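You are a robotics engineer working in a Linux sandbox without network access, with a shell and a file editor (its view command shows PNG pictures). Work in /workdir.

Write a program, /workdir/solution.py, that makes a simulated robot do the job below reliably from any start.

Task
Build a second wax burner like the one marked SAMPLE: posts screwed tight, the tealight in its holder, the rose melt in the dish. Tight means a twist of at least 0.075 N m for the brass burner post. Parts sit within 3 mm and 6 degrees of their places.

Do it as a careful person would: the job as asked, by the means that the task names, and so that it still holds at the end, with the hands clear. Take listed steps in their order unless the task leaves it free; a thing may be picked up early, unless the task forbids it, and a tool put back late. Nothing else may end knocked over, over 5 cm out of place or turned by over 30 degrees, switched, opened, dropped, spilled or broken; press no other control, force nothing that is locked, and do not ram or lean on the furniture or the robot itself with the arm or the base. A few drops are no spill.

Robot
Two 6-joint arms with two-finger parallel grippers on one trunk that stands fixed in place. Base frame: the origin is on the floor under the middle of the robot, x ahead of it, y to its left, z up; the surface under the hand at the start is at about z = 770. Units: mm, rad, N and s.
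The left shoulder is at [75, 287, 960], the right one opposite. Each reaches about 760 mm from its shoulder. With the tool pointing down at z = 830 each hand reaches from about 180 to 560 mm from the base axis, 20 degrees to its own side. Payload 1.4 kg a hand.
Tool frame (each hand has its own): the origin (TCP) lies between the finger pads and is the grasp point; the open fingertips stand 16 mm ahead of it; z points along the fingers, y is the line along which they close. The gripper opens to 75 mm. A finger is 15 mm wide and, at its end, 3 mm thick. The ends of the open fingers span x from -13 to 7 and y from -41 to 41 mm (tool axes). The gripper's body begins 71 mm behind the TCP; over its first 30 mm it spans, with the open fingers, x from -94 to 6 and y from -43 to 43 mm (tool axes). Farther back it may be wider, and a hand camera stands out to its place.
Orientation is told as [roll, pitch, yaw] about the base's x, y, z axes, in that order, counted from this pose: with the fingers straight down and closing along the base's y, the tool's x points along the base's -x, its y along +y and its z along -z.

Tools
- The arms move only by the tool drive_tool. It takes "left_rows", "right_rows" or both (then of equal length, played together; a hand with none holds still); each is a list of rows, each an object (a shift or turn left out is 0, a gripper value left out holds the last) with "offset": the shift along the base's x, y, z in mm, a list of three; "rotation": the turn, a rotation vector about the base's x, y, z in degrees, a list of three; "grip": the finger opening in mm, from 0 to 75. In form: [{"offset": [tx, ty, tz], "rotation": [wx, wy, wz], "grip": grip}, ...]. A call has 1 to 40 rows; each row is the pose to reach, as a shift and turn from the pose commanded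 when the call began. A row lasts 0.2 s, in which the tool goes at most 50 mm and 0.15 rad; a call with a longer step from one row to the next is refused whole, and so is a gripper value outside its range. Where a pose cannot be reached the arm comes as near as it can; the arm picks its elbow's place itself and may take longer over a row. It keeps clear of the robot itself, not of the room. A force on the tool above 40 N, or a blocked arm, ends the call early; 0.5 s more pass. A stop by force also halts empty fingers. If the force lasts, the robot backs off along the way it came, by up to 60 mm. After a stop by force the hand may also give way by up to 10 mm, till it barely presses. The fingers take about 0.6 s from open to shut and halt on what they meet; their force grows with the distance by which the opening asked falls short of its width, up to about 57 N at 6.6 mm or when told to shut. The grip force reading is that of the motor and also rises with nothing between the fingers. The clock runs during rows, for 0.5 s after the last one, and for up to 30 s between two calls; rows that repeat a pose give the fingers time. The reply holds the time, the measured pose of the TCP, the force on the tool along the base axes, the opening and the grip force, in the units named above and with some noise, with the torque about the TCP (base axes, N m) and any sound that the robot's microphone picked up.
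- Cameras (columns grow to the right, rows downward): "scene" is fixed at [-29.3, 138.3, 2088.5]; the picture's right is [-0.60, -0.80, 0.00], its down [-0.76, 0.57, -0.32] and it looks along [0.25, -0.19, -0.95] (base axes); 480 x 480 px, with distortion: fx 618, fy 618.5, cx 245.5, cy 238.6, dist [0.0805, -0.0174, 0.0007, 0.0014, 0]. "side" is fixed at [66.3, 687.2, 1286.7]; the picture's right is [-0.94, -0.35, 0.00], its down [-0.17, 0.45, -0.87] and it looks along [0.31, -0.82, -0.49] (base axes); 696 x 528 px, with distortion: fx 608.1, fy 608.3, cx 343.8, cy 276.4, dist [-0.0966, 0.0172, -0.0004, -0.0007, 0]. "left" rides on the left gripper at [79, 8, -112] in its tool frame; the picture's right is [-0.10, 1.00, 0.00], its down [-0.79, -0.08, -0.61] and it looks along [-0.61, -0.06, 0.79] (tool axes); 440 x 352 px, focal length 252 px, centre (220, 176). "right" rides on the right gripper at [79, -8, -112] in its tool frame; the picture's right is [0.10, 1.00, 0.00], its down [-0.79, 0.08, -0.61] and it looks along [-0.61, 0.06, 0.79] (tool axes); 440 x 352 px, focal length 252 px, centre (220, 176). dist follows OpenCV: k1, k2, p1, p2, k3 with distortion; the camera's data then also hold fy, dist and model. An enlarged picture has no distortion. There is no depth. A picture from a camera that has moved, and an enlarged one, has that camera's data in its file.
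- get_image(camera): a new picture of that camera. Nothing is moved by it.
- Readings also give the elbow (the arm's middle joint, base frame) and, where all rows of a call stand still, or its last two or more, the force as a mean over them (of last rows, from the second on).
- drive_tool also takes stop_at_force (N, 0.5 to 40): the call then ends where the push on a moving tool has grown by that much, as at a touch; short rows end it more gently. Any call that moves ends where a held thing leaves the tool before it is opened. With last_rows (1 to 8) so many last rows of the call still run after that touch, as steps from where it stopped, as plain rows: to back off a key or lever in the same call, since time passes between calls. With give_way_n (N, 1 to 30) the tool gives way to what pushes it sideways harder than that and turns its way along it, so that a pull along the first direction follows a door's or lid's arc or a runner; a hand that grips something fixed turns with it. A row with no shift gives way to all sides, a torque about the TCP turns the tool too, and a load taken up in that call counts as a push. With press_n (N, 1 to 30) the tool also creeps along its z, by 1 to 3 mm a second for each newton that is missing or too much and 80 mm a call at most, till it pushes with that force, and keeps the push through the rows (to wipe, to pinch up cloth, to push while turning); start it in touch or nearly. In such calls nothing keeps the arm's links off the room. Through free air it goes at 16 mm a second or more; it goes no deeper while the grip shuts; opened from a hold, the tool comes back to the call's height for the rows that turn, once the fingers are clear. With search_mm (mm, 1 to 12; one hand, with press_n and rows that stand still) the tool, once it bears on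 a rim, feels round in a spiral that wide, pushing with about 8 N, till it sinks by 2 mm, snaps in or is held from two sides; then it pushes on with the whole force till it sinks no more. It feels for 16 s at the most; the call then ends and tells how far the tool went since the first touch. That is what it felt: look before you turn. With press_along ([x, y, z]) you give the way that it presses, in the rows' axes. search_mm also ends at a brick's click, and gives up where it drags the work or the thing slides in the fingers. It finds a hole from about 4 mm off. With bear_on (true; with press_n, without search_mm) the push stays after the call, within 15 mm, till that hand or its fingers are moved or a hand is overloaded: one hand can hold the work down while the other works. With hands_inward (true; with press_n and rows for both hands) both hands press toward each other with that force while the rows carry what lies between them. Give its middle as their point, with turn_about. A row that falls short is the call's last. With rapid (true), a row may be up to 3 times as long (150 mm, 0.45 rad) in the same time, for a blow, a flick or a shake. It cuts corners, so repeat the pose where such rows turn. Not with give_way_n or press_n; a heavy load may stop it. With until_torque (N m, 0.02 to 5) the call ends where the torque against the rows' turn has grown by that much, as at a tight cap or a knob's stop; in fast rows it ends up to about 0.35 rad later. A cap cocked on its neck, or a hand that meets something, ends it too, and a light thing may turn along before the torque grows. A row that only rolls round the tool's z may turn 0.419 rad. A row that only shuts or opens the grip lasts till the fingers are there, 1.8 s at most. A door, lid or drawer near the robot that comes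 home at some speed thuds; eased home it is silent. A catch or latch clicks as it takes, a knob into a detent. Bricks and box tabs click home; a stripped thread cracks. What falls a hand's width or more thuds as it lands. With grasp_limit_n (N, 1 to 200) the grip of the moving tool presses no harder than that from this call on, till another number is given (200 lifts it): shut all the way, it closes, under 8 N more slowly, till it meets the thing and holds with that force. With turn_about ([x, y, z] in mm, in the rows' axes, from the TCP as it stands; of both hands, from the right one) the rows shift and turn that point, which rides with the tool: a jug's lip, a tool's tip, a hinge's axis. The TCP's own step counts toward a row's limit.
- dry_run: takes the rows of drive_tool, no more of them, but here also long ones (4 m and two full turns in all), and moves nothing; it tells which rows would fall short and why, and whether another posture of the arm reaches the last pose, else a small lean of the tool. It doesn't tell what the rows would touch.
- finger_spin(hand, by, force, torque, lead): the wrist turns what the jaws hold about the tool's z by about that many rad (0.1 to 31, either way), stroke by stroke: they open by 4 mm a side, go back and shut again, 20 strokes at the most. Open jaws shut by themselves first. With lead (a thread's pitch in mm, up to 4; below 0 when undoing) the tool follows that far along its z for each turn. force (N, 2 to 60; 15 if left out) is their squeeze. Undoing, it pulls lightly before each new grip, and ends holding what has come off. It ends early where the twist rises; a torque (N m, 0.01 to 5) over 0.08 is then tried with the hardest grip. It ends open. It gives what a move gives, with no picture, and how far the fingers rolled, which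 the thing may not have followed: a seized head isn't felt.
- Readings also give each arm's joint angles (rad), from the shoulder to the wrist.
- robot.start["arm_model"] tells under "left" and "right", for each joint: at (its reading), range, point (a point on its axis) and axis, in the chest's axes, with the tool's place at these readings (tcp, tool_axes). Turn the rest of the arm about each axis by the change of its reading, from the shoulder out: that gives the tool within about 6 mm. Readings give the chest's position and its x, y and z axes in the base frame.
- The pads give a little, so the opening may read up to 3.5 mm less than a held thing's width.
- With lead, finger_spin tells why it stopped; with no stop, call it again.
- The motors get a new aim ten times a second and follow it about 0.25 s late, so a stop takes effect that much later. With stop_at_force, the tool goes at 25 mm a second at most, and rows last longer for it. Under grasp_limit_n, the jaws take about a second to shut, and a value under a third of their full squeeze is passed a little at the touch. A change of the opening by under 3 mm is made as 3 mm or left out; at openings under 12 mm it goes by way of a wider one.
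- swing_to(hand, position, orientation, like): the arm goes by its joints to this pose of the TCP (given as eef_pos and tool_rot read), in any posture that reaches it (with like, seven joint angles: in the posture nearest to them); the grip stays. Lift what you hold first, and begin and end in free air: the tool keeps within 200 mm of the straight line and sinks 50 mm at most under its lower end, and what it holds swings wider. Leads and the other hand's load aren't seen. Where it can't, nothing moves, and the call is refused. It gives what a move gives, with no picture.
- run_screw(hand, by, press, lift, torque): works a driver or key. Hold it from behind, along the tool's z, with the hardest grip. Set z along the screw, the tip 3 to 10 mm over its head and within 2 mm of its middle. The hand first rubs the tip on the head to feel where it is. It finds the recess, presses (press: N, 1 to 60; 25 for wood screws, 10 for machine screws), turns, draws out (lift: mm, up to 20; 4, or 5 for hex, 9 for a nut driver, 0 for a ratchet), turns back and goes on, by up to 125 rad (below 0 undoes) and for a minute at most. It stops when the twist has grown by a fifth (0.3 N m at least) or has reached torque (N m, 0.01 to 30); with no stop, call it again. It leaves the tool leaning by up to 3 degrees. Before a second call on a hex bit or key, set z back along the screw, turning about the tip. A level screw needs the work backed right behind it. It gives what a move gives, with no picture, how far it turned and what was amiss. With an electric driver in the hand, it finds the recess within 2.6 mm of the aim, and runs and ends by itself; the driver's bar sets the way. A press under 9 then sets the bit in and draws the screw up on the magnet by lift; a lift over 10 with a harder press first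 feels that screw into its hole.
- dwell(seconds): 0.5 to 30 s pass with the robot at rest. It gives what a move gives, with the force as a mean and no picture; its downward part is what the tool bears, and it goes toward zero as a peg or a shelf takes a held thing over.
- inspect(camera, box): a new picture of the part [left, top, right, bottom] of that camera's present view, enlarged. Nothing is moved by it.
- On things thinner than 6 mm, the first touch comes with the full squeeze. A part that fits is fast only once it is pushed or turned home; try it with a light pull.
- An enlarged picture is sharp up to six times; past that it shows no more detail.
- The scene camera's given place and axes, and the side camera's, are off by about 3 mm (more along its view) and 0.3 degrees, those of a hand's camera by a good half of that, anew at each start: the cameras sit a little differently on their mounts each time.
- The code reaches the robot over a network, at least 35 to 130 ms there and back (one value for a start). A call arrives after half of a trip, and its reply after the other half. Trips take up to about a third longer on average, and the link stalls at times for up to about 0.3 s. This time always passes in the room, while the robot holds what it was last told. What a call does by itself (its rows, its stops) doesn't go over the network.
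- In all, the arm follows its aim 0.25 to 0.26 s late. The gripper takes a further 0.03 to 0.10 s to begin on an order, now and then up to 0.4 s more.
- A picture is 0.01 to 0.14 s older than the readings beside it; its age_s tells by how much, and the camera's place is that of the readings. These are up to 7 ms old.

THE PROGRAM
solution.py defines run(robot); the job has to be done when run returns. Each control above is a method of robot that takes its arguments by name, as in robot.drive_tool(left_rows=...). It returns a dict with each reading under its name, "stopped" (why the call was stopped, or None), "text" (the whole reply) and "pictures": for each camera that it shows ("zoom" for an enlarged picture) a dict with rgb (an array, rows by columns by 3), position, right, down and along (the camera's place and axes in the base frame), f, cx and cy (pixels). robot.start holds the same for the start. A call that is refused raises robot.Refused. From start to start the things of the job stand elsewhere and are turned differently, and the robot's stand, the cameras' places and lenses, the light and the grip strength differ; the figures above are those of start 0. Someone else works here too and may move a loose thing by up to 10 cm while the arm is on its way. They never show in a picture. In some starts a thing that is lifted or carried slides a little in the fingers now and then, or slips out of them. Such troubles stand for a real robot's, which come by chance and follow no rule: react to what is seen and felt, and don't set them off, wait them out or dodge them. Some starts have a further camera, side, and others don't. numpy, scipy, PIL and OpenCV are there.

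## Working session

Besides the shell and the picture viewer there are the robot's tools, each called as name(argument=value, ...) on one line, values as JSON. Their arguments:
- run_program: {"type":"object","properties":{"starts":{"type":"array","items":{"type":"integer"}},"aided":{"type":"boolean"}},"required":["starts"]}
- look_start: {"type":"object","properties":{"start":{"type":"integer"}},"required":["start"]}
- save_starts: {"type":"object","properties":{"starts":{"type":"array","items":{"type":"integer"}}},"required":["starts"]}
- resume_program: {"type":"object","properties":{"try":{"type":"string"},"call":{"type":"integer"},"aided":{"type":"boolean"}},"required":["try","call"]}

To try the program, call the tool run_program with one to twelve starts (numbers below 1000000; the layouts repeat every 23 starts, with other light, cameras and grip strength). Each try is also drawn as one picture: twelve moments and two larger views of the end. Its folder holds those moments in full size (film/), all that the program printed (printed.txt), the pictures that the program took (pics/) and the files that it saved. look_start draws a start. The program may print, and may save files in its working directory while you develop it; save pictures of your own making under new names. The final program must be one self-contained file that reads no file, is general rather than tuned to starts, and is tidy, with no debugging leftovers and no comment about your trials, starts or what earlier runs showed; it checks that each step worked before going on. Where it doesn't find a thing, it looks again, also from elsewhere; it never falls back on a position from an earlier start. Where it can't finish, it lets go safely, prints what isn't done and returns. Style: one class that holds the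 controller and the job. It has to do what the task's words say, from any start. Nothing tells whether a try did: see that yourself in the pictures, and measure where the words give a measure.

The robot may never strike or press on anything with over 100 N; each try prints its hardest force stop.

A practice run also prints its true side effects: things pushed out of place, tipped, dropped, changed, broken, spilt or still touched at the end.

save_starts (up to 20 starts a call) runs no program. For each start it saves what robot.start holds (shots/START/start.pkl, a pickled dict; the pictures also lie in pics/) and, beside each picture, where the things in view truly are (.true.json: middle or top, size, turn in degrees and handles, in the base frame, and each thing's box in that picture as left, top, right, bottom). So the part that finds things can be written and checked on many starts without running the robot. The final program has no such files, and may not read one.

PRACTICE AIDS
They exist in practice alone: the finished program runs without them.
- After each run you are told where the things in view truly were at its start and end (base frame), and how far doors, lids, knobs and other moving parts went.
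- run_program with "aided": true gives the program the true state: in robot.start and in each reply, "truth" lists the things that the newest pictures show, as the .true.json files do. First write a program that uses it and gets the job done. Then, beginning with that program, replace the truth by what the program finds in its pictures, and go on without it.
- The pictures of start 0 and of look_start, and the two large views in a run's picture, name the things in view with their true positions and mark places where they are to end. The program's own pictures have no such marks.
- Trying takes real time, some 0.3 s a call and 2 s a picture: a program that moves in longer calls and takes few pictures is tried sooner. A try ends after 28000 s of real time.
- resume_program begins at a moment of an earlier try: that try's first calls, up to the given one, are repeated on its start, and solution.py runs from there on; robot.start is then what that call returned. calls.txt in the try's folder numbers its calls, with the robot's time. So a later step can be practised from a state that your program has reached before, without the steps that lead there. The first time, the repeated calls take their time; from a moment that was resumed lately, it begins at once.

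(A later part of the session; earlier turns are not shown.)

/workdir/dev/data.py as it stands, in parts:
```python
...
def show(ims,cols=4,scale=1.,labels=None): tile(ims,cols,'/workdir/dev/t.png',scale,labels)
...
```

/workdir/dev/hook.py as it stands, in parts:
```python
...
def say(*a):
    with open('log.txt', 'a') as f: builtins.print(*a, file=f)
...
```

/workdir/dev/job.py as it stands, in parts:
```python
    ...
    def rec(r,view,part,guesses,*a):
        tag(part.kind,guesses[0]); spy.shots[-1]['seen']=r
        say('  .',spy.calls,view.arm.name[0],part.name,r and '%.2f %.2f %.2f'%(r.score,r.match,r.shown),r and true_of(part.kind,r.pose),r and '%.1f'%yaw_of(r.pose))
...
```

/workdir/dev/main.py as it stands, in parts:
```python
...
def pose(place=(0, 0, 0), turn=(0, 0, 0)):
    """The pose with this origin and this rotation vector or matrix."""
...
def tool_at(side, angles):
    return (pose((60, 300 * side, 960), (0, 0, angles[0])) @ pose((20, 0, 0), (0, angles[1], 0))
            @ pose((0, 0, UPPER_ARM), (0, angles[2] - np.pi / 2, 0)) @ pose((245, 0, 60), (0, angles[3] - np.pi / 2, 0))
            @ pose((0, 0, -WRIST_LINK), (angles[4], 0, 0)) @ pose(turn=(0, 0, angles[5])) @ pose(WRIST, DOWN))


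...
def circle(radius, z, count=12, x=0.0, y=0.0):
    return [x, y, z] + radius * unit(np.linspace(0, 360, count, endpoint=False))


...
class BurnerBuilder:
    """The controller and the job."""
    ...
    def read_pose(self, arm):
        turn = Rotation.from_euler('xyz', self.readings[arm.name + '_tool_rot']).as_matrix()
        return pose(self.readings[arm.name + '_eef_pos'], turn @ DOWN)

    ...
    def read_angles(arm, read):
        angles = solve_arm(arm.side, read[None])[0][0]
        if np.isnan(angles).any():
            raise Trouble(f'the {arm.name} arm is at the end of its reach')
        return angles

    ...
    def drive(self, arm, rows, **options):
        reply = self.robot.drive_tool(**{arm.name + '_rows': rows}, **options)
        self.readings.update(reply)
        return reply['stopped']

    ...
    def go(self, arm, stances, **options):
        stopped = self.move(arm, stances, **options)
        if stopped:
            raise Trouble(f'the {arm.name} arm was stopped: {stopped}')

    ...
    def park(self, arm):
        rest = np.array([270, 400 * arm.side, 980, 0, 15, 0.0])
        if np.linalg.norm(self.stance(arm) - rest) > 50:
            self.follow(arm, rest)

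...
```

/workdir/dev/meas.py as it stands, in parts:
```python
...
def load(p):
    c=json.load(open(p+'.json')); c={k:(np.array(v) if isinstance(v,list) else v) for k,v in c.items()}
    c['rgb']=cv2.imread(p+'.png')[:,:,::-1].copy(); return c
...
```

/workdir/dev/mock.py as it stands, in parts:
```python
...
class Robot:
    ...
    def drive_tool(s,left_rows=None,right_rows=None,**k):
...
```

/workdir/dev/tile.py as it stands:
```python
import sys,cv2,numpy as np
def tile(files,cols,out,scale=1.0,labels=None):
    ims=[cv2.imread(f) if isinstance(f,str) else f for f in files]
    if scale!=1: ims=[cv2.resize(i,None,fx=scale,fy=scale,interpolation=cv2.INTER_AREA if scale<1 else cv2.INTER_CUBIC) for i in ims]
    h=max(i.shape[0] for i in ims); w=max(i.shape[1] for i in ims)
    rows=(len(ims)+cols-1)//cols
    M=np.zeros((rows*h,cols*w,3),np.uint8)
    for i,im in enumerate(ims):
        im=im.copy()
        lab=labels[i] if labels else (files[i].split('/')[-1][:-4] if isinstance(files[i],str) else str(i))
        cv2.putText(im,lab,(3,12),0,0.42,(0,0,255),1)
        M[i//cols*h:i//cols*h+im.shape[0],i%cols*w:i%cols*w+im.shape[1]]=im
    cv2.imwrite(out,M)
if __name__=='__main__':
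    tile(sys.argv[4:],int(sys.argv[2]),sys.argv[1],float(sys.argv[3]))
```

run_program(starts=[22], aided=true)

```text
start 22: the program ran to its end; ended at 263 s after 162 calls; force stops 0; side effects: none; picture: runs/017_start22/film.png
truly, at the start (base frame, mm): slate burner base middle [409.0, 25.0, 784.0], turned -89.0 degrees; tealight holder middle [330.0, -137.0, 777.0], turned 51.0 degrees; tealight middle [302.0, -26.0, 778.0], turned -57.0 degrees; wooden burner ring middle [407.0, -271.0, 776.0], turned -110.0 degrees; melting dish middle [465.0, -132.0, 782.0], turned 86.0 degrees; wax rose melt middle [364.0, 219.0, 787.0], turned -137.0 degrees; brass burner post middle [447.0, 268.0, 824.0], turned -88.0 degrees; brass burner post middle [448.0, 213.0, 824.0], turned -88.0 degrees; brass burner post middle [450.0, 158.0, 824.0], turned -88.0 degrees; post block middle [448.0, 213.0, 781.0], turned -88.0 degrees; small candle box middle [618.0, 90.0, 1147.0], turned -92.0 degrees; small candle box middle [628.0, 370.0, 1147.0], turned -90.0 degrees; sample wax burner middle [632.0, -180.0, 846.0], turned -90.0 degrees
truly, at the end (base frame, mm): slate burner base middle [358.0, 81.0, 784.0], turned -85.0 degrees; tealight holder middle [357.0, 81.0, 793.0], turned 76.0 degrees; tealight middle [302.0, -26.0, 778.0], turned -57.0 degrees; wooden burner ring middle [407.0, -271.0, 776.0], turned -110.0 degrees; melting dish middle [465.0, -132.0, 782.0], turned 86.0 degrees; wax rose melt middle [364.0, 219.0, 787.0], turned -137.0 degrees; brass burner post middle [447.0, 268.0, 824.0], turned -88.0 degrees; brass burner post middle [448.0, 213.0, 824.0], turned -88.0 degrees; brass burner post middle [450.0, 158.0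, 824.0], turned -90.0 degrees; post block middle [448.0, 213.0, 781.0], turned -88.0 degrees; measuring jug middle [414.0, -533.0, 830.0], turned 70.0 degrees; six-petal silicone mould middle [628.0, -350.0, 1119.0], turned 90.0 degrees; sample wax burner middle [632.0, -180.0, 846.0], turned -90.0 degrees; small candle box middle [618.0, 90.0, 1147.0], turned -92.0 degrees; top hutch drawer middle [427.0, -250.0, 604.0], slid to 0.0 (shut 0.0, open 368.0); small candle box middle [628.0, 190.0, 1147.0], turned -95.0 degrees
truly, parts that move: top hutch drawer slides from 0 (shut) to 368 (open) mm: 0 at the start, 0 to 0 on the way, 0 at the end; left hutch door turns from 0 (shut) to 108 (open) degrees: 0 at the start, 0 to 0 on the way, 0 at the end; middle hutch drawer slides from 0 (shut) to 368 (open) mm: 0 at the start, 0 to 0 on the way, 0 at the end
```

```bash
cd /workdir && dev/lg runs/017_start22 | sed 's/array//g' | cut -c1-230 | grep -v "  \. .* base 0\.[6-9]" | head -130
```

```text
0 0s get_bearings
2 0s search 
 . 6 l base 0.82 0.82 1.00 [-1.1 -2.6 4. ] 0.7
6 7s calibrate 
 . 8 l base 0.87 0.87 1.00 [-2.7 -7.9 2.9] 0.6
 . 10 l base 0.83 0.83 1.00 [-4.8 -9. 3.1] 0.8
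 . 12 l base 0.76 0.76 1.00 [-1. -5.3 6.8] 1.4
 . 14 l base 0.81 0.81 1.00 [ 1. -3.8 5.4] 1.2
 . 16 l base 0.80 0.80 1.00 [-1.5 -6.3 2.3] 0.9
 . 18 l base 0.76 0.76 1.00 [-4.6 -7.8 0.5] 1.0
 . 20 l base 0.79 0.79 1.00 [ 1.1 -3.9 4.5] 0.7
 . 22 l base 0.86 0.86 1.00 [-0.8 -6.1 4.4] 0.8
 . 24 l base 0.79 0.79 1.00 [-6.3 -9.5 -0.5] 0.4
 . 27 r base 0.80 0.80 1.00 [ 1.8 -2.3 -0. ] 2.4
 . 29 r base 0.78 0.78 1.00 [ 3.2 -2.1 0.5] 4.1
 . 31 r base 0.80 0.80 1.00 [ 1.8 -3.8 -4.1] 1.8
 . 33 r base 0.77 0.77 1.00 [-1.2 -4.7 -5.8] 2.2
 . 35 r base 0.81 0.81 1.00 [ 1.3 -5.1 -0.9] 2.3
 . 37 r base 0.55 0.55 1.00 [ 2.9 -2.5 0.7] 3.2
 . 39 r base 0.77 0.77 1.00 [ 2. -2.3 1. ] 2.7
 . 41 r base 0.82 0.82 1.00 [ 0.4 -4.1 -2.8] 2.4
 . 43 r base 0.76 0.76 1.00 [4.4 1.1 4.4] 2.5
 cal True [-0.1 0.4 0.6 0.5 0.6 0.6 4.5 -1.5 -1.1 -0. -1. ] [-0.2 0.4 0.5 -0.8 1.2 -1.2 -0.8 -2.6 0.1 0. -1. ]
43 76s search 
 . 47 l sample 0.74 0.74 1.00 None -0.0
 . 48 l block None None None
 . 49 l block 0.57 0.57 0.45 [ 277.7 -439.3 0.2] 129.9
 . 50 l dish 0.82 0.82 1.00 [-2.5 2.2 -1. ] -0.0
 . 51 l holder 0.78 0.89 1.00 [-1.6 0.8 -0.1] -0.0
 . 52 l tealight 0.54 0.54 1.00 [-1.3 -0.4 0.2] -0.0
 . 53 l rose None None None
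 . 54 l rose None None None
 . 55 l ring None None None
 . 56 l ring 0.85 0.85 1.00 [-2. -0.5 -1.6] -19.8
 . 59 l rose None None None
 . 60 l rose None None None
 . 63 l rose 0.93 0.93 1.00 [-0.6 1.4 0.4] -0.0
63 103s draw_base_forward
 . 66 l base 0.82 0.82 0.93 [-0.3 -0.9 0.1] 1.0
 ~ 67 z827 [-0.1 1. 0.2 0. -0.6 0.1] [-1, 1.7, 1.9]
 . 68 l base 0.79 0.79 0.85 [-0.8 -1.3 -0.1] 1.2
 ~ 72 z808 [-0.1 -0. 0.1 0. -0. 0. ] [-0.9, 0.7, -0.6]
 plan left [381. 66. 808. -39. 30. 0.] [ 0. 0. 48.] 51 
 clasp 73 stud 4.9
 . 78 l base 0.77 0.77 0.83 [-0. -0. 0.3] 5.2
78 126s calibrate 
 . 81 l base 0.87 0.87 1.00 [-0.4 -1.1 1. ] 5.1
 . 83 l base 0.82 0.82 0.90 [-1.1 0.2 1. ] 5.0
 . 85 l base 0.76 0.76 1.00 [-0.9 -0.5 -0.1] 5.3
 . 87 l base 0.70 0.70 1.00 [ 0.3 -0.4 -0.4] 5.4
 . 89 l base 0.71 0.75 1.00 [ 0.6 1.2 -0.5] 5.5
 . 91 l base 0.69 0.69 1.00 [-0. 1.7 -0. ] 4.9
 . 93 l base 0.73 0.80 1.00 [ 0.8 0.7 -0.2] 5.4
 . 95 l base 0.88 0.88 1.00 [-0.8 -1.5 1. ] 4.8
 . 98 r base 0.84 0.84 1.00 [-0.9 -0.8 0.7] 5.5
 . 100 r base 0.61 0.79 1.00 [-0.2 -1.7 0.5] 5.2
 . 102 r base 0.86 0.86 0.75 [ 0.1 -1.8 0.9] 5.3
 . 104 r base 0.82 0.82 0.74 [ 1.1 -1.3 0.7] 5.2
 . 106 r base 0.80 0.80 0.89 [ 0.4 -1.2 1.7] 5.1
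 . 108 r base 0.68 0.78 1.00 [ 0.4 -0.4 0.6] 5.5
 . 110 r base 0.73 0.73 1.00 [-0.1 -1.2 -0.1] 5.4
 . 112 r base 0.73 0.73 1.00 [-0.1 -1.3 0.1] 5.2
 cal True [-0.1 0.5 0.9 0.2 0.7 0.6 4.8 -2.2 -0.6 -0.1 -1.2] [-0.3 0.6 0.5 -0.9 1.2 -1.2 -1. -1.8 0.2 0.1 -1. ]
112 204s install holder
112 204s pick holder seat:base
 . 116 l holder 0.82 0.82 1.00 [0.4 0.6 0.5] -0.0
 ~ 119 z812 [ 0.1 -0.8 -0.2 0. 0. 0.3] [0.8, -0.1, 0.8]
 . 120 l holder 0.81 0.81 1.00 [0.3 0.3 0.2] -0.0
 ~ 126 z793 [-1.1 1.6 -3.5 0.2 -0.3 -0.1] [2.6, -4.5, -1.1]
 plan left [ 328. -133. 789. -60. 20. -0.] [ 0. 0. 48.] 32 
 clasp 127 holder 47.0
 ~ 129 z804 [-0.2 -0.4 0.7 -0.1 0. -0. ] [0.5, 1.3, -1.4]
 h 130 holder [ 3.5 -0.1 21.6] ax [-0.35 0. -0.94] m0.77 lean 0.5 [ 0.2 -0.8 1.6] open 47.0
130 232s put left seat:base
 ~ 135 z848 [ 0.2 -0.1 -0.9 0.1 -0.1 -0. ] [-0.4, -0.7, -0.6]
 . 136 l base 0.88 0.88 0.64 [ 0.2 -0.1 1.2] 5.4
 h 137 holder [ 3.7 -0.1 21.3] ax [-0.35 0.01 -0.94] m0.78 lean 0.5 [ 0.4 -0.3 1.3] open 47.0
 ~ 138 z848 [ 0.2 0.4 0.1 0. -0.3 -0.1] [1.2, -1.5, -0.9]
 ~ 142 z818 [-0.2 0.2 -0.9 -0.2 -0.2 0.1] [1.4, -0.4, -0.9]
 . 143 l base 0.92 0.92 0.77 [-0.4 -0.4 1. ] 5.3
 h 144 holder [ 3.7 -0.1 21.3] ax [-0.35 0. -0.94] m0.83 lean 0.3 [-0. -0.9 0.8] open 47.0
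 ~ 150 z818 [ 0.3 0.1 0.1 0.2 0.1 -0.1] [-0.3, 0.6, -0.1]
 ~ 153 z813 [ 0.6 0.1 -0.4 0. 0.2 0.1] [1.1, -0.1, 0.2]
 ~ 156 z809 [ 0.3 -0. 1.1 0.1 0.2 -0.1] [-0.2, -0.5, 2.5]
 ~ 160 z811 [ 0.5 -0.5 -4.1 -0.1 0.1 0.1] [1.6, -0.1, -0.9]
 . 162 l base 0.70 0.70 0.91 [ 0.1 -0.3 0.7] 5.4
 s 162 holder (([-0.5, 0.7, -0. ]), 0.3) m0.72
162 263s mount_post 
162 263s set_aside post 1 seat:base
162 !!! set_aside Trouble(there is no free spot for the post 1)
162 263s mount_post 
162 263s set_aside post 1 seat:base
162 !!! set_aside Trouble(there is no free spot for the post 1)
162 263s mount_post 
162 263s set_aside post 1 seat:base
162 !!! set_aside Trouble(there is no free spot for the post 1)
162 263s mount_post 
162 263s set_aside post 1 seat:base
162 !!! set_aside Trouble(there is no free spot for the post 1)
162 263s mount_post 
162 263s set_aside post 1 seat:base
162 !!! set_aside Trouble(there is no free spot for the post 1)
Traceback (most recent call last):
 File "solution.py", line 1516, in run
 try: j.build(); say(END,j.readings[clock])
 ~~~~~~~^^
 File "solution.py", line 1444, in build
 self.persist(self.mount_post, stud)
 ~~~~~~~~~~~~^^^^^^^^^^^^^^^^^^^^^^^
 File "solution.py", line 1489, in g
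 try: r=f(*a,**k)
 ~^^^^^^^^
 File "solution.py", line 1419, in persist
 return step(*arguments)
 File "solution.py", line 1489, in g
 try: r=f(*a,**k)
 ~^^^^^^^^
 File "solution.py", line 1369, in mount_post
 self.bring(post, seat)
 ~~~~~~~~~~^^^^^^^^^^^^
 File "solution.py", line 1300, in bring
 self.set_aside(part, [part.pose, self.place_of(seat)], seat)
 ~~~~~~~~~~~~~~^^^^^^^^^^^^^^^^^^^^^^^^^^^^^^^^^^^^^^^^^^^^^^
 File "solution.py", line 1489, in g
 try: r=f(*a,**k)
 ~^^^^^^^^
 File "solution.py", line 1311, in set_aside
 raise Trouble(fthere is no free spot for the {part.name})
<run_path>.Trouble: there is no free spot for the post 1
```

```bash
cd /workdir/dev && cat > hyst.py <<'E'
def run(robot):
    j=BurnerBuilder(robot); out=[]
    for arm in j.arms[:1]:
      for st in ([330,50*arm.side,930,-50*arm.side,20,0],[430,280*arm.side,900,20*arm.side,5,0]):
        j.go(arm,[np.array(st,float)])
        q0=j.read_angles(arm,j.read_pose(arm)); last=tool_at(arm.side,q0); rec=[]
        steps=np.r_[np.arange(1,9),np.arange(7,-9,-1),np.arange(-7,9),[-8,8,-8,8,0,0,0]]*.2
        for s in steps:
            aim=tool_at(arm.side,q0+np.radians(s)*np.array([1,1,1,2,2,2]))
            n=1 if len(rec)<40 else 4
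            rows=[{'offset':((aim-last)[:3,3]*(i+1)/n).tolist(),'rotation':(Rotation.from_matrix(aim[:3,:3]@last[:3,:3].T).as_rotvec(degrees=True)*(i+1)/n).tolist()} for i in range(n)]
            j.drive(arm,rows); last=aim
            rec.append(np.r_[s,np.degrees(j.read_angles(arm,j.read_pose(arm))-q0)])
        out.append(np.array(rec))
    pickle.dump(out,open('h.pkl','wb'))
E
./mk hyst
```

```text
1489 solution.py
```

run_program(starts=[22,129], aided=true)

```text
start 22: the program ran to its end; ended at 96 s after 96 calls; force stops 0; side effects: none; picture: runs/018_start22/film.png
truly, at the start (base frame, mm): slate burner base middle [409.0, 25.0, 784.0], turned -89.0 degrees; tealight holder middle [330.0, -137.0, 777.0], turned 51.0 degrees; tealight middle [302.0, -26.0, 778.0], turned -57.0 degrees; wooden burner ring middle [407.0, -271.0, 776.0], turned -110.0 degrees; melting dish middle [465.0, -132.0, 782.0], turned 86.0 degrees; wax rose melt middle [364.0, 219.0, 787.0], turned -137.0 degrees; brass burner post middle [447.0, 268.0, 824.0], turned -88.0 degrees; brass burner post middle [448.0, 213.0, 824.0], turned -88.0 degrees; brass burner post middle [450.0, 158.0, 824.0], turned -88.0 degrees; post block middle [448.0, 213.0, 781.0], turned -88.0 degrees; small candle box middle [618.0, 90.0, 1147.0], turned -92.0 degrees; small candle box middle [628.0, 370.0, 1147.0], turned -90.0 degrees; sample wax burner middle [632.0, -180.0, 846.0], turned -90.0 degrees
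truly, at the end (base frame, mm): slate burner base middle [409.0, 25.0, 784.0], turned -89.0 degrees; tealight holder middle [330.0, -137.0, 777.0], turned 51.0 degrees; tealight middle [302.0, -26.0, 778.0], turned -57.0 degrees; wooden burner ring middle [407.0, -271.0, 776.0], turned -110.0 degrees; melting dish middle [465.0, -132.0, 782.0], turned 86.0 degrees; wax rose melt middle [364.0, 219.0, 787.0], turned -137.0 degrees; brass burner post middle [447.0, 268.0, 824.0], turned -88.0 degrees; brass burner post middle [448.0, 213.0, 824.0], turned -88.0 degrees; brass burner post middle [450.0, 158.0, 824.0], turned -88.0 degrees; post block middle [448.0, 213.0, 781.0], turned -88.0 degrees; small candle box middle [618.0, 280.0, 1147.0], turned -85.0 degrees; small candle box middle [628.0, 370.0, 1147.0], turned -90.0 degrees; small candle box middle [628.0, 190.0, 1147.0], turned -95.0 degrees; small candle box middle [618.0, 90.0, 1147.0], turned -92.0 degrees; sample wax burner middle [632.0, -180.0, 846.0], turned -90.0 degrees

start 129: the program ran to its end; ended at 88 s after 96 calls; force stops 0; side effects: none; picture: runs/018_start129/film.png
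truly, at the start (base frame, mm): slate burner base middle [587.0, -173.0, 784.0], turned -94.0 degrees; tealight holder middle [438.0, -73.0, 777.0], turned 176.0 degrees; tealight middle [398.0, -218.0, 778.0], turned -78.0 degrees; wooden burner ring middle [439.0, -342.0, 776.0], turned -111.0 degrees; melting dish middle [319.0, 2.0, 782.0], turned -72.0 degrees; wax rose melt middle [402.0, 156.0, 787.0], turned -159.0 degrees; brass burner post middle [487.0, 155.0, 824.0], turned -92.0 degrees; brass burner post middle [485.0, 100.0, 824.0], turned -92.0 degrees; brass burner post middle [483.0, 45.0, 824.0], turned -92.0 degrees; small candle box middle [618.0, -60.0, 1147.0], turned -92.0 degrees; sample wax burner middle [632.0, -330.0, 846.0], turned -90.0 degrees; post block middle [485.0, 100.0, 781.0], turned -92.0 degrees; six-petal silicone mould middle [628.0, -500.0, 1119.0], turned 90.0 degrees; small candle box middle [628.0, 40.0, 1147.0], turned -95.0 degrees; small candle box middle [628.0, 220.0, 1147.0], turned -90.0 degrees; top hutch drawer middle [427.0, -400.0, 604.0], slid to 0.0 (shut 0.0, open 368.0)
truly, at the end (base frame, mm): slate burner base middle [587.0, -173.0, 784.0], turned -94.0 degrees; tealight holder middle [438.0, -73.0, 777.0], turned 176.0 degrees; tealight middle [398.0, -218.0, 778.0], turned -78.0 degrees; wooden burner ring middle [439.0, -342.0, 776.0], turned -111.0 degrees; melting dish middle [319.0, 2.0, 782.0], turned -72.0 degrees; wax rose melt middle [402.0, 156.0, 787.0], turned -159.0 degrees; brass burner post middle [487.0, 155.0, 824.0], turned -92.0 degrees; brass burner post middle [485.0, 100.0, 824.0], turned -92.0 degrees; brass burner post middle [483.0, 45.0, 824.0], turned -92.0 degrees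; post block middle [485.0, 100.0, 781.0], turned -92.0 degrees; small candle box middle [628.0, 220.0, 1147.0], turned -90.0 degrees; small candle box middle [618.0, 130.0, 1147.0], turned -85.0 degrees; small candle box middle [618.0, -60.0, 1147.0], turned -92.0 degrees; sample wax burner middle [632.0, -330.0, 846.0], turned -90.0 degrees; small candle box middle [628.0, 40.0, 1147.0], turned -95.0 degrees; six-petal silicone mould middle [628.0, -500.0, 1119.0], turned 90.0 degrees
truly, parts that move: top hutch drawer slides from 0 (shut) to 368 (open) mm: 0 at the start, 0 to 0 on the way, 0 at the end
```

```bash
cd /workdir/dev && cat > plot.py <<'E'
import cv2,numpy as np
def plot(series,w=270,h=220,title='',lim=None):
    im=np.full((h,w,3),255,np.uint8); A=np.vstack([np.c_[x,y] for x,y in series]); lo,hi=(A.min(0),A.max(0)) if lim is None else map(np.array,lim); hi=np.maximum(hi,lo+1e-6)
    for (x,y),c in zip(series,[(200,0,0),(0,0,220),(0,150,0),(0,0,0),(150,0,150),(0,150,150)]):
        P=((np.c_[x,y]-lo)/(hi-lo)*[w-20,-(h-30)]+[10,h-10]).astype(np.int32); cv2.polylines(im,[P],False,c,1,cv2.LINE_AA)
        for p in P: cv2.circle(im,tuple(p),2,c,-1)
    cv2.putText(im,'%s y %.1f..%.1f'%(title,lo[1],hi[1]),(40,12),0,.4,(0,0,0),1); return im
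E
cat > t.py <<'E'
from data import *
from plot import plot
ims=[]
for r in ('018_start22','018_start129'):
    for R in pickle.load(open(f'../runs/{r}/h.pkl','rb')):
        for k in range(6):
            g=[1,1,1,2,2,2][k]; ims.append(plot([(R[:40,0]*g,R[:40,k+1]),(R[39:,0]*g,R[39:,k+1])],title='j%d x±%.1f'%(k+1,1.6*g)))
        print((R[:,1:]-R[:,:1]*[1,1,1,2,2,2])[[7,23,39,40,41,42,43,44,45,46]].T)
show(ims,6)
E
python3 t.py
```

```text
[[-0.12  0.78  0.68  0.74  0.77  0.63  0.82  0.96  0.87  0.86]
 [-0.12  0.96  1.14  1.01  1.17  0.85  1.25  1.58  1.57  1.58]
 [ 0.    0.9   0.48  0.97  0.44  1.11  0.25  0.66  0.69  0.65]
 [-0.36  0.99  0.7   1.25  0.71  0.84  0.88  1.15  1.13  1.15]
 [-0.35  1.29  0.81  1.37  0.77  1.58  0.82  1.21  1.22  1.22]
 [-0.41  1.18  0.9   1.19  1.03  1.58  0.99  1.19  1.23  1.24]]
[[ 1.09  2.9   0.86  3.31  0.71  3.24  3.8   3.65  3.68  3.68]
 [-0.17  2.41 -0.19  2.55 -0.4   2.37  3.38  3.13  3.07  3.07]
 [-1.08  1.44 -1.46  2.02 -1.06  2.    1.55  1.98  2.02  2.  ]
 [-1.61  4.29 -1.01  4.   -1.77  4.23  2.72  3.36  3.38  3.4 ]
 [-0.18 -0.18 -0.14 -0.32 -0.4   3.28  2.81  3.1   3.11  3.11]
 [-0.02  0.35 -0.02  0.41 -0.29  3.56  3.31  3.57  3.54  3.54]]
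[[ 0.28  0.35  0.29  0.13  0.21  0.63  0.19  0.54  0.51  0.51]
 [-0.26  0.47 -0.01  0.29 -0.1   0.25 -0.1   0.66  0.66  0.66]
 [ 0.04 -0.11 -0.12 -0.   -0.37 -0.01  0.18  0.1   0.1   0.1 ]
 [-0.5  -0.18 -0.38 -0.02 -0.13  0.24 -0.86 -0.02 -0.02 -0.02]
 [-0.83 -0.18 -0.49 -0.07 -0.71 -0.32 -0.63 -0.46 -0.45 -0.45]
 [-0.85 -0.4  -0.69 -0.01 -0.61 -0.47 -0.71 -0.43 -0.41 -0.41]]
[[-0.1   0.7  -0.05  1.07 -0.08  1.02 -0.16  0.39  0.38  0.38]
 [-0.35  0.14 -0.26  0.98 -0.49  0.87 -0.62  0.32  0.31  0.31]
 [-0.48  1.04 -0.2   1.13 -0.55  0.94 -0.32  0.1   0.04  0.02]
 [-0.08  2.31  0.    3.53  0.04  3.7  -0.24  1.37  1.43  1.45]
 [-0.33 -0.12 -0.71 -0.05 -0.48 -0.25 -0.39 -0.01 -0.01 -0.01]
 [-0.17  0.27 -0.3   0.01 -0.31  0.05 -0.17  0.21  0.22  0.22]]
```

View /workdir/dev/t.png

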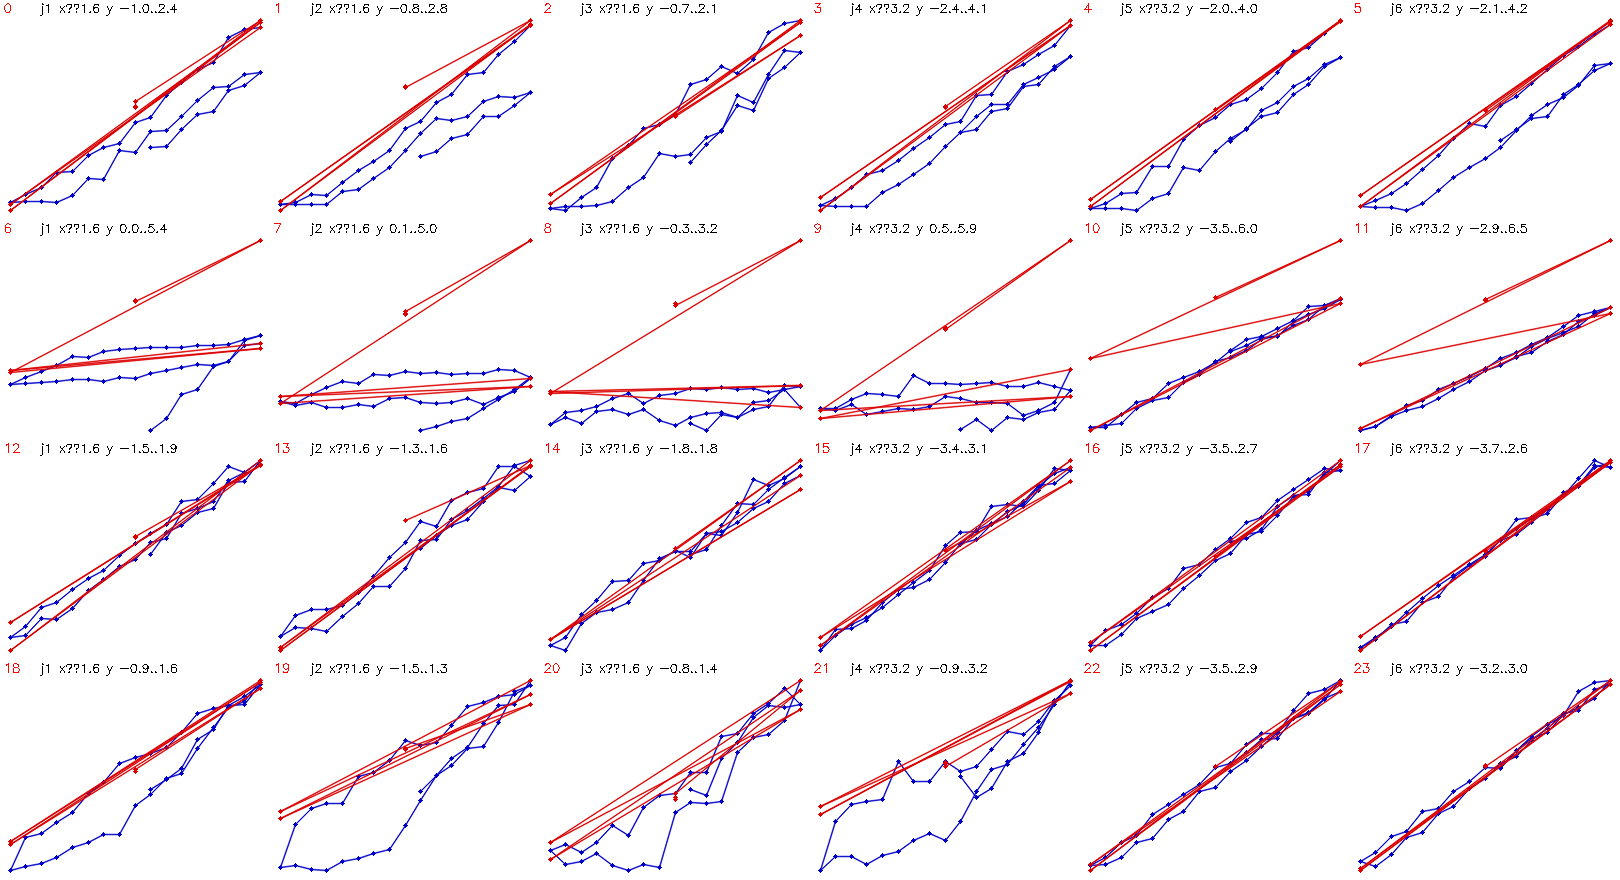

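```bash
cd /workdir/dev && cat > hyst.py <<'E'
def run(robot):
    j=BurnerBuilder(robot); out={}; rng=np.random.default_rng(1)
    arm=j.arms[0]; j.park(j.arms[1])
    j.go(arm,[np.array([320,0,900,-50,20,0],float)])
    for size,n,hold in ((.25,1,0),(1,1,0),(3,1,0),(1,4,0),(3,4,0),(1,1,4),(3,1,4)):
        rec=[]; at=np.zeros(3)
        for i in range(22):
            d=rng.normal(size=3)*size-at*.3; at+=d; a=j.read_pose(arm)
            r=robot.drive_tool(left_rows=[{'offset':(d*min(1,(i+1)/n)).tolist()} for i in range(n+hold)]); j.readings.update(r); b=j.read_pose(arm)
            rec.append(np.r_[d,(b-a)[:3,3],np.degrees(j.read_angles(arm,pose(d)@a)-j.read_angles(arm,a)),np.degrees(j.read_angles(arm,b)-j.read_angles(arm,a)),r['clock']])
        out[size,n,hold]=np.array(rec); say(r['text'][:400])
    pickle.dump(out,open('h.pkl','wb'))
E
./mk hyst
```

```text
1486 solution.py
```

run_program(starts=[22], aided=true)

```text
start 22: the program ran to its end; ended at 201 s after 156 calls; force stops 0; side effects: none; picture: runs/019_start22/film.png
truly, at the start (base frame, mm): slate burner base middle [409.0, 25.0, 784.0], turned -89.0 degrees; tealight holder middle [330.0, -137.0, 777.0], turned 51.0 degrees; tealight middle [302.0, -26.0, 778.0], turned -57.0 degrees; wooden burner ring middle [407.0, -271.0, 776.0], turned -110.0 degrees; melting dish middle [465.0, -132.0, 782.0], turned 86.0 degrees; wax rose melt middle [364.0, 219.0, 787.0], turned -137.0 degrees; brass burner post middle [447.0, 268.0, 824.0], turned -88.0 degrees; brass burner post middle [448.0, 213.0, 824.0], turned -88.0 degrees; brass burner post middle [450.0, 158.0, 824.0], turned -88.0 degrees; post block middle [448.0, 213.0, 781.0], turned -88.0 degrees; small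 candle box middle [618.0, 90.0, 1147.0], turned -92.0 degrees; small candle box middle [628.0, 370.0, 1147.0], turned -90.0 degrees; sample wax burner middle [632.0, -180.0, 846.0], turned -90.0 degrees
truly, at the end (base frame, mm): slate burner base middle [409.0, 25.0, 784.0], turned -89.0 degrees; tealight holder middle [330.0, -137.0, 777.0], turned 51.0 degrees; tealight middle [302.0, -26.0, 778.0], turned -57.0 degrees; wooden burner ring middle [407.0, -271.0, 776.0], turned -110.0 degrees; melting dish middle [465.0, -132.0, 782.0], turned 86.0 degrees; wax rose melt middle [364.0, 219.0, 787.0], turned -137.0 degrees; brass burner post middle [447.0, 268.0, 824.0], turned -88.0 degrees; brass burner post middle [448.0, 213.0, 824.0], turned -88.0 degrees; brass burner post middle [450.0, 158.0, 824.0], turned -88.0 degrees; measuring jug middle [414.0, -533.0, 830.0], turned 70.0 degrees; post block middle [448.0, 213.0, 781.0], turned -88.0 degrees; sample wax burner middle [632.0, -180.0, 846.0], turned -90.0 degrees; six-petal silicone mould middle [628.0, -350.0, 1119.0], turned 90.0 degrees; top hutch drawer middle [427.0, -250.0, 604.0], slid to 0.0 (shut 0.0, open 368.0); small candle box middle [618.0, 90.0, 1147.0], turned -92.0 degrees; small candle box middle [628.0, 190.0, 1147.0], turned -95.0 degrees
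truly, parts that move: top hutch drawer slides from 0 (shut) to 368 (open) mm: 0 at the start, 0 to 0 on the way, 0 at the end
```

```bash
cd /workdir/dev && head -3 ../runs/019_start22/log.txt; cat > t.py <<'E'
from data import *
from plot import plot
H=pickle.load(open('../runs/019_start22/h.pkl','rb')); ims=[]
for k,R in H.items():
    e=R[:,3:6]-R[:,:3]; print(k,'step err rms',e.std(0),'lag std',np.cumsum(e,0).std(0),'dt %.2f'%np.diff(R[:,-1]).mean())
for k in ((.25,1,0),(1,1,0),(1,1,4),(3,4,0)):
    R=H[k]; t=np.arange(len(R))
    for i in range(4): ims.append(plot([(t,np.cumsum(R[:,6+i])),(t,np.cumsum(R[:,12+i]))],400,220,'%s j%d'%(k,i+1)))
show(ims,4)
E
python3 t.py
```

```text
clock: 26.0
left_eef_pos: [321.0, -1.1, 902.2]
left_tool_rot: [0.002, -0.36, -0.875]
(0.25, 1, 0) step err rms [0.23 0.22 0.23] lag std [0.22 0.47 0.44] dt 0.85
(1, 1, 0) step err rms [0.48 0.75 1.22] lag std [0.41 0.65 1.08] dt 0.85
(3, 1, 0) step err rms [0.96 0.86 1.72] lag std [0.81 0.78 1.47] dt 0.86
(1, 4, 0) step err rms [0.5  0.45 0.71] lag std [0.52 0.44 0.81] dt 1.46
(3, 4, 0) step err rms [0.84 0.97 1.43] lag std [0.69 0.72 1.29] dt 1.46
(1, 1, 4) step err rms [0.66 0.68 1.07] lag std [0.53 0.52 1.08] dt 1.65
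(3, 1, 4) step err rms [0.93 0.8  2.4 ] lag std [0.86 0.57 1.7 ] dt 1.66
```

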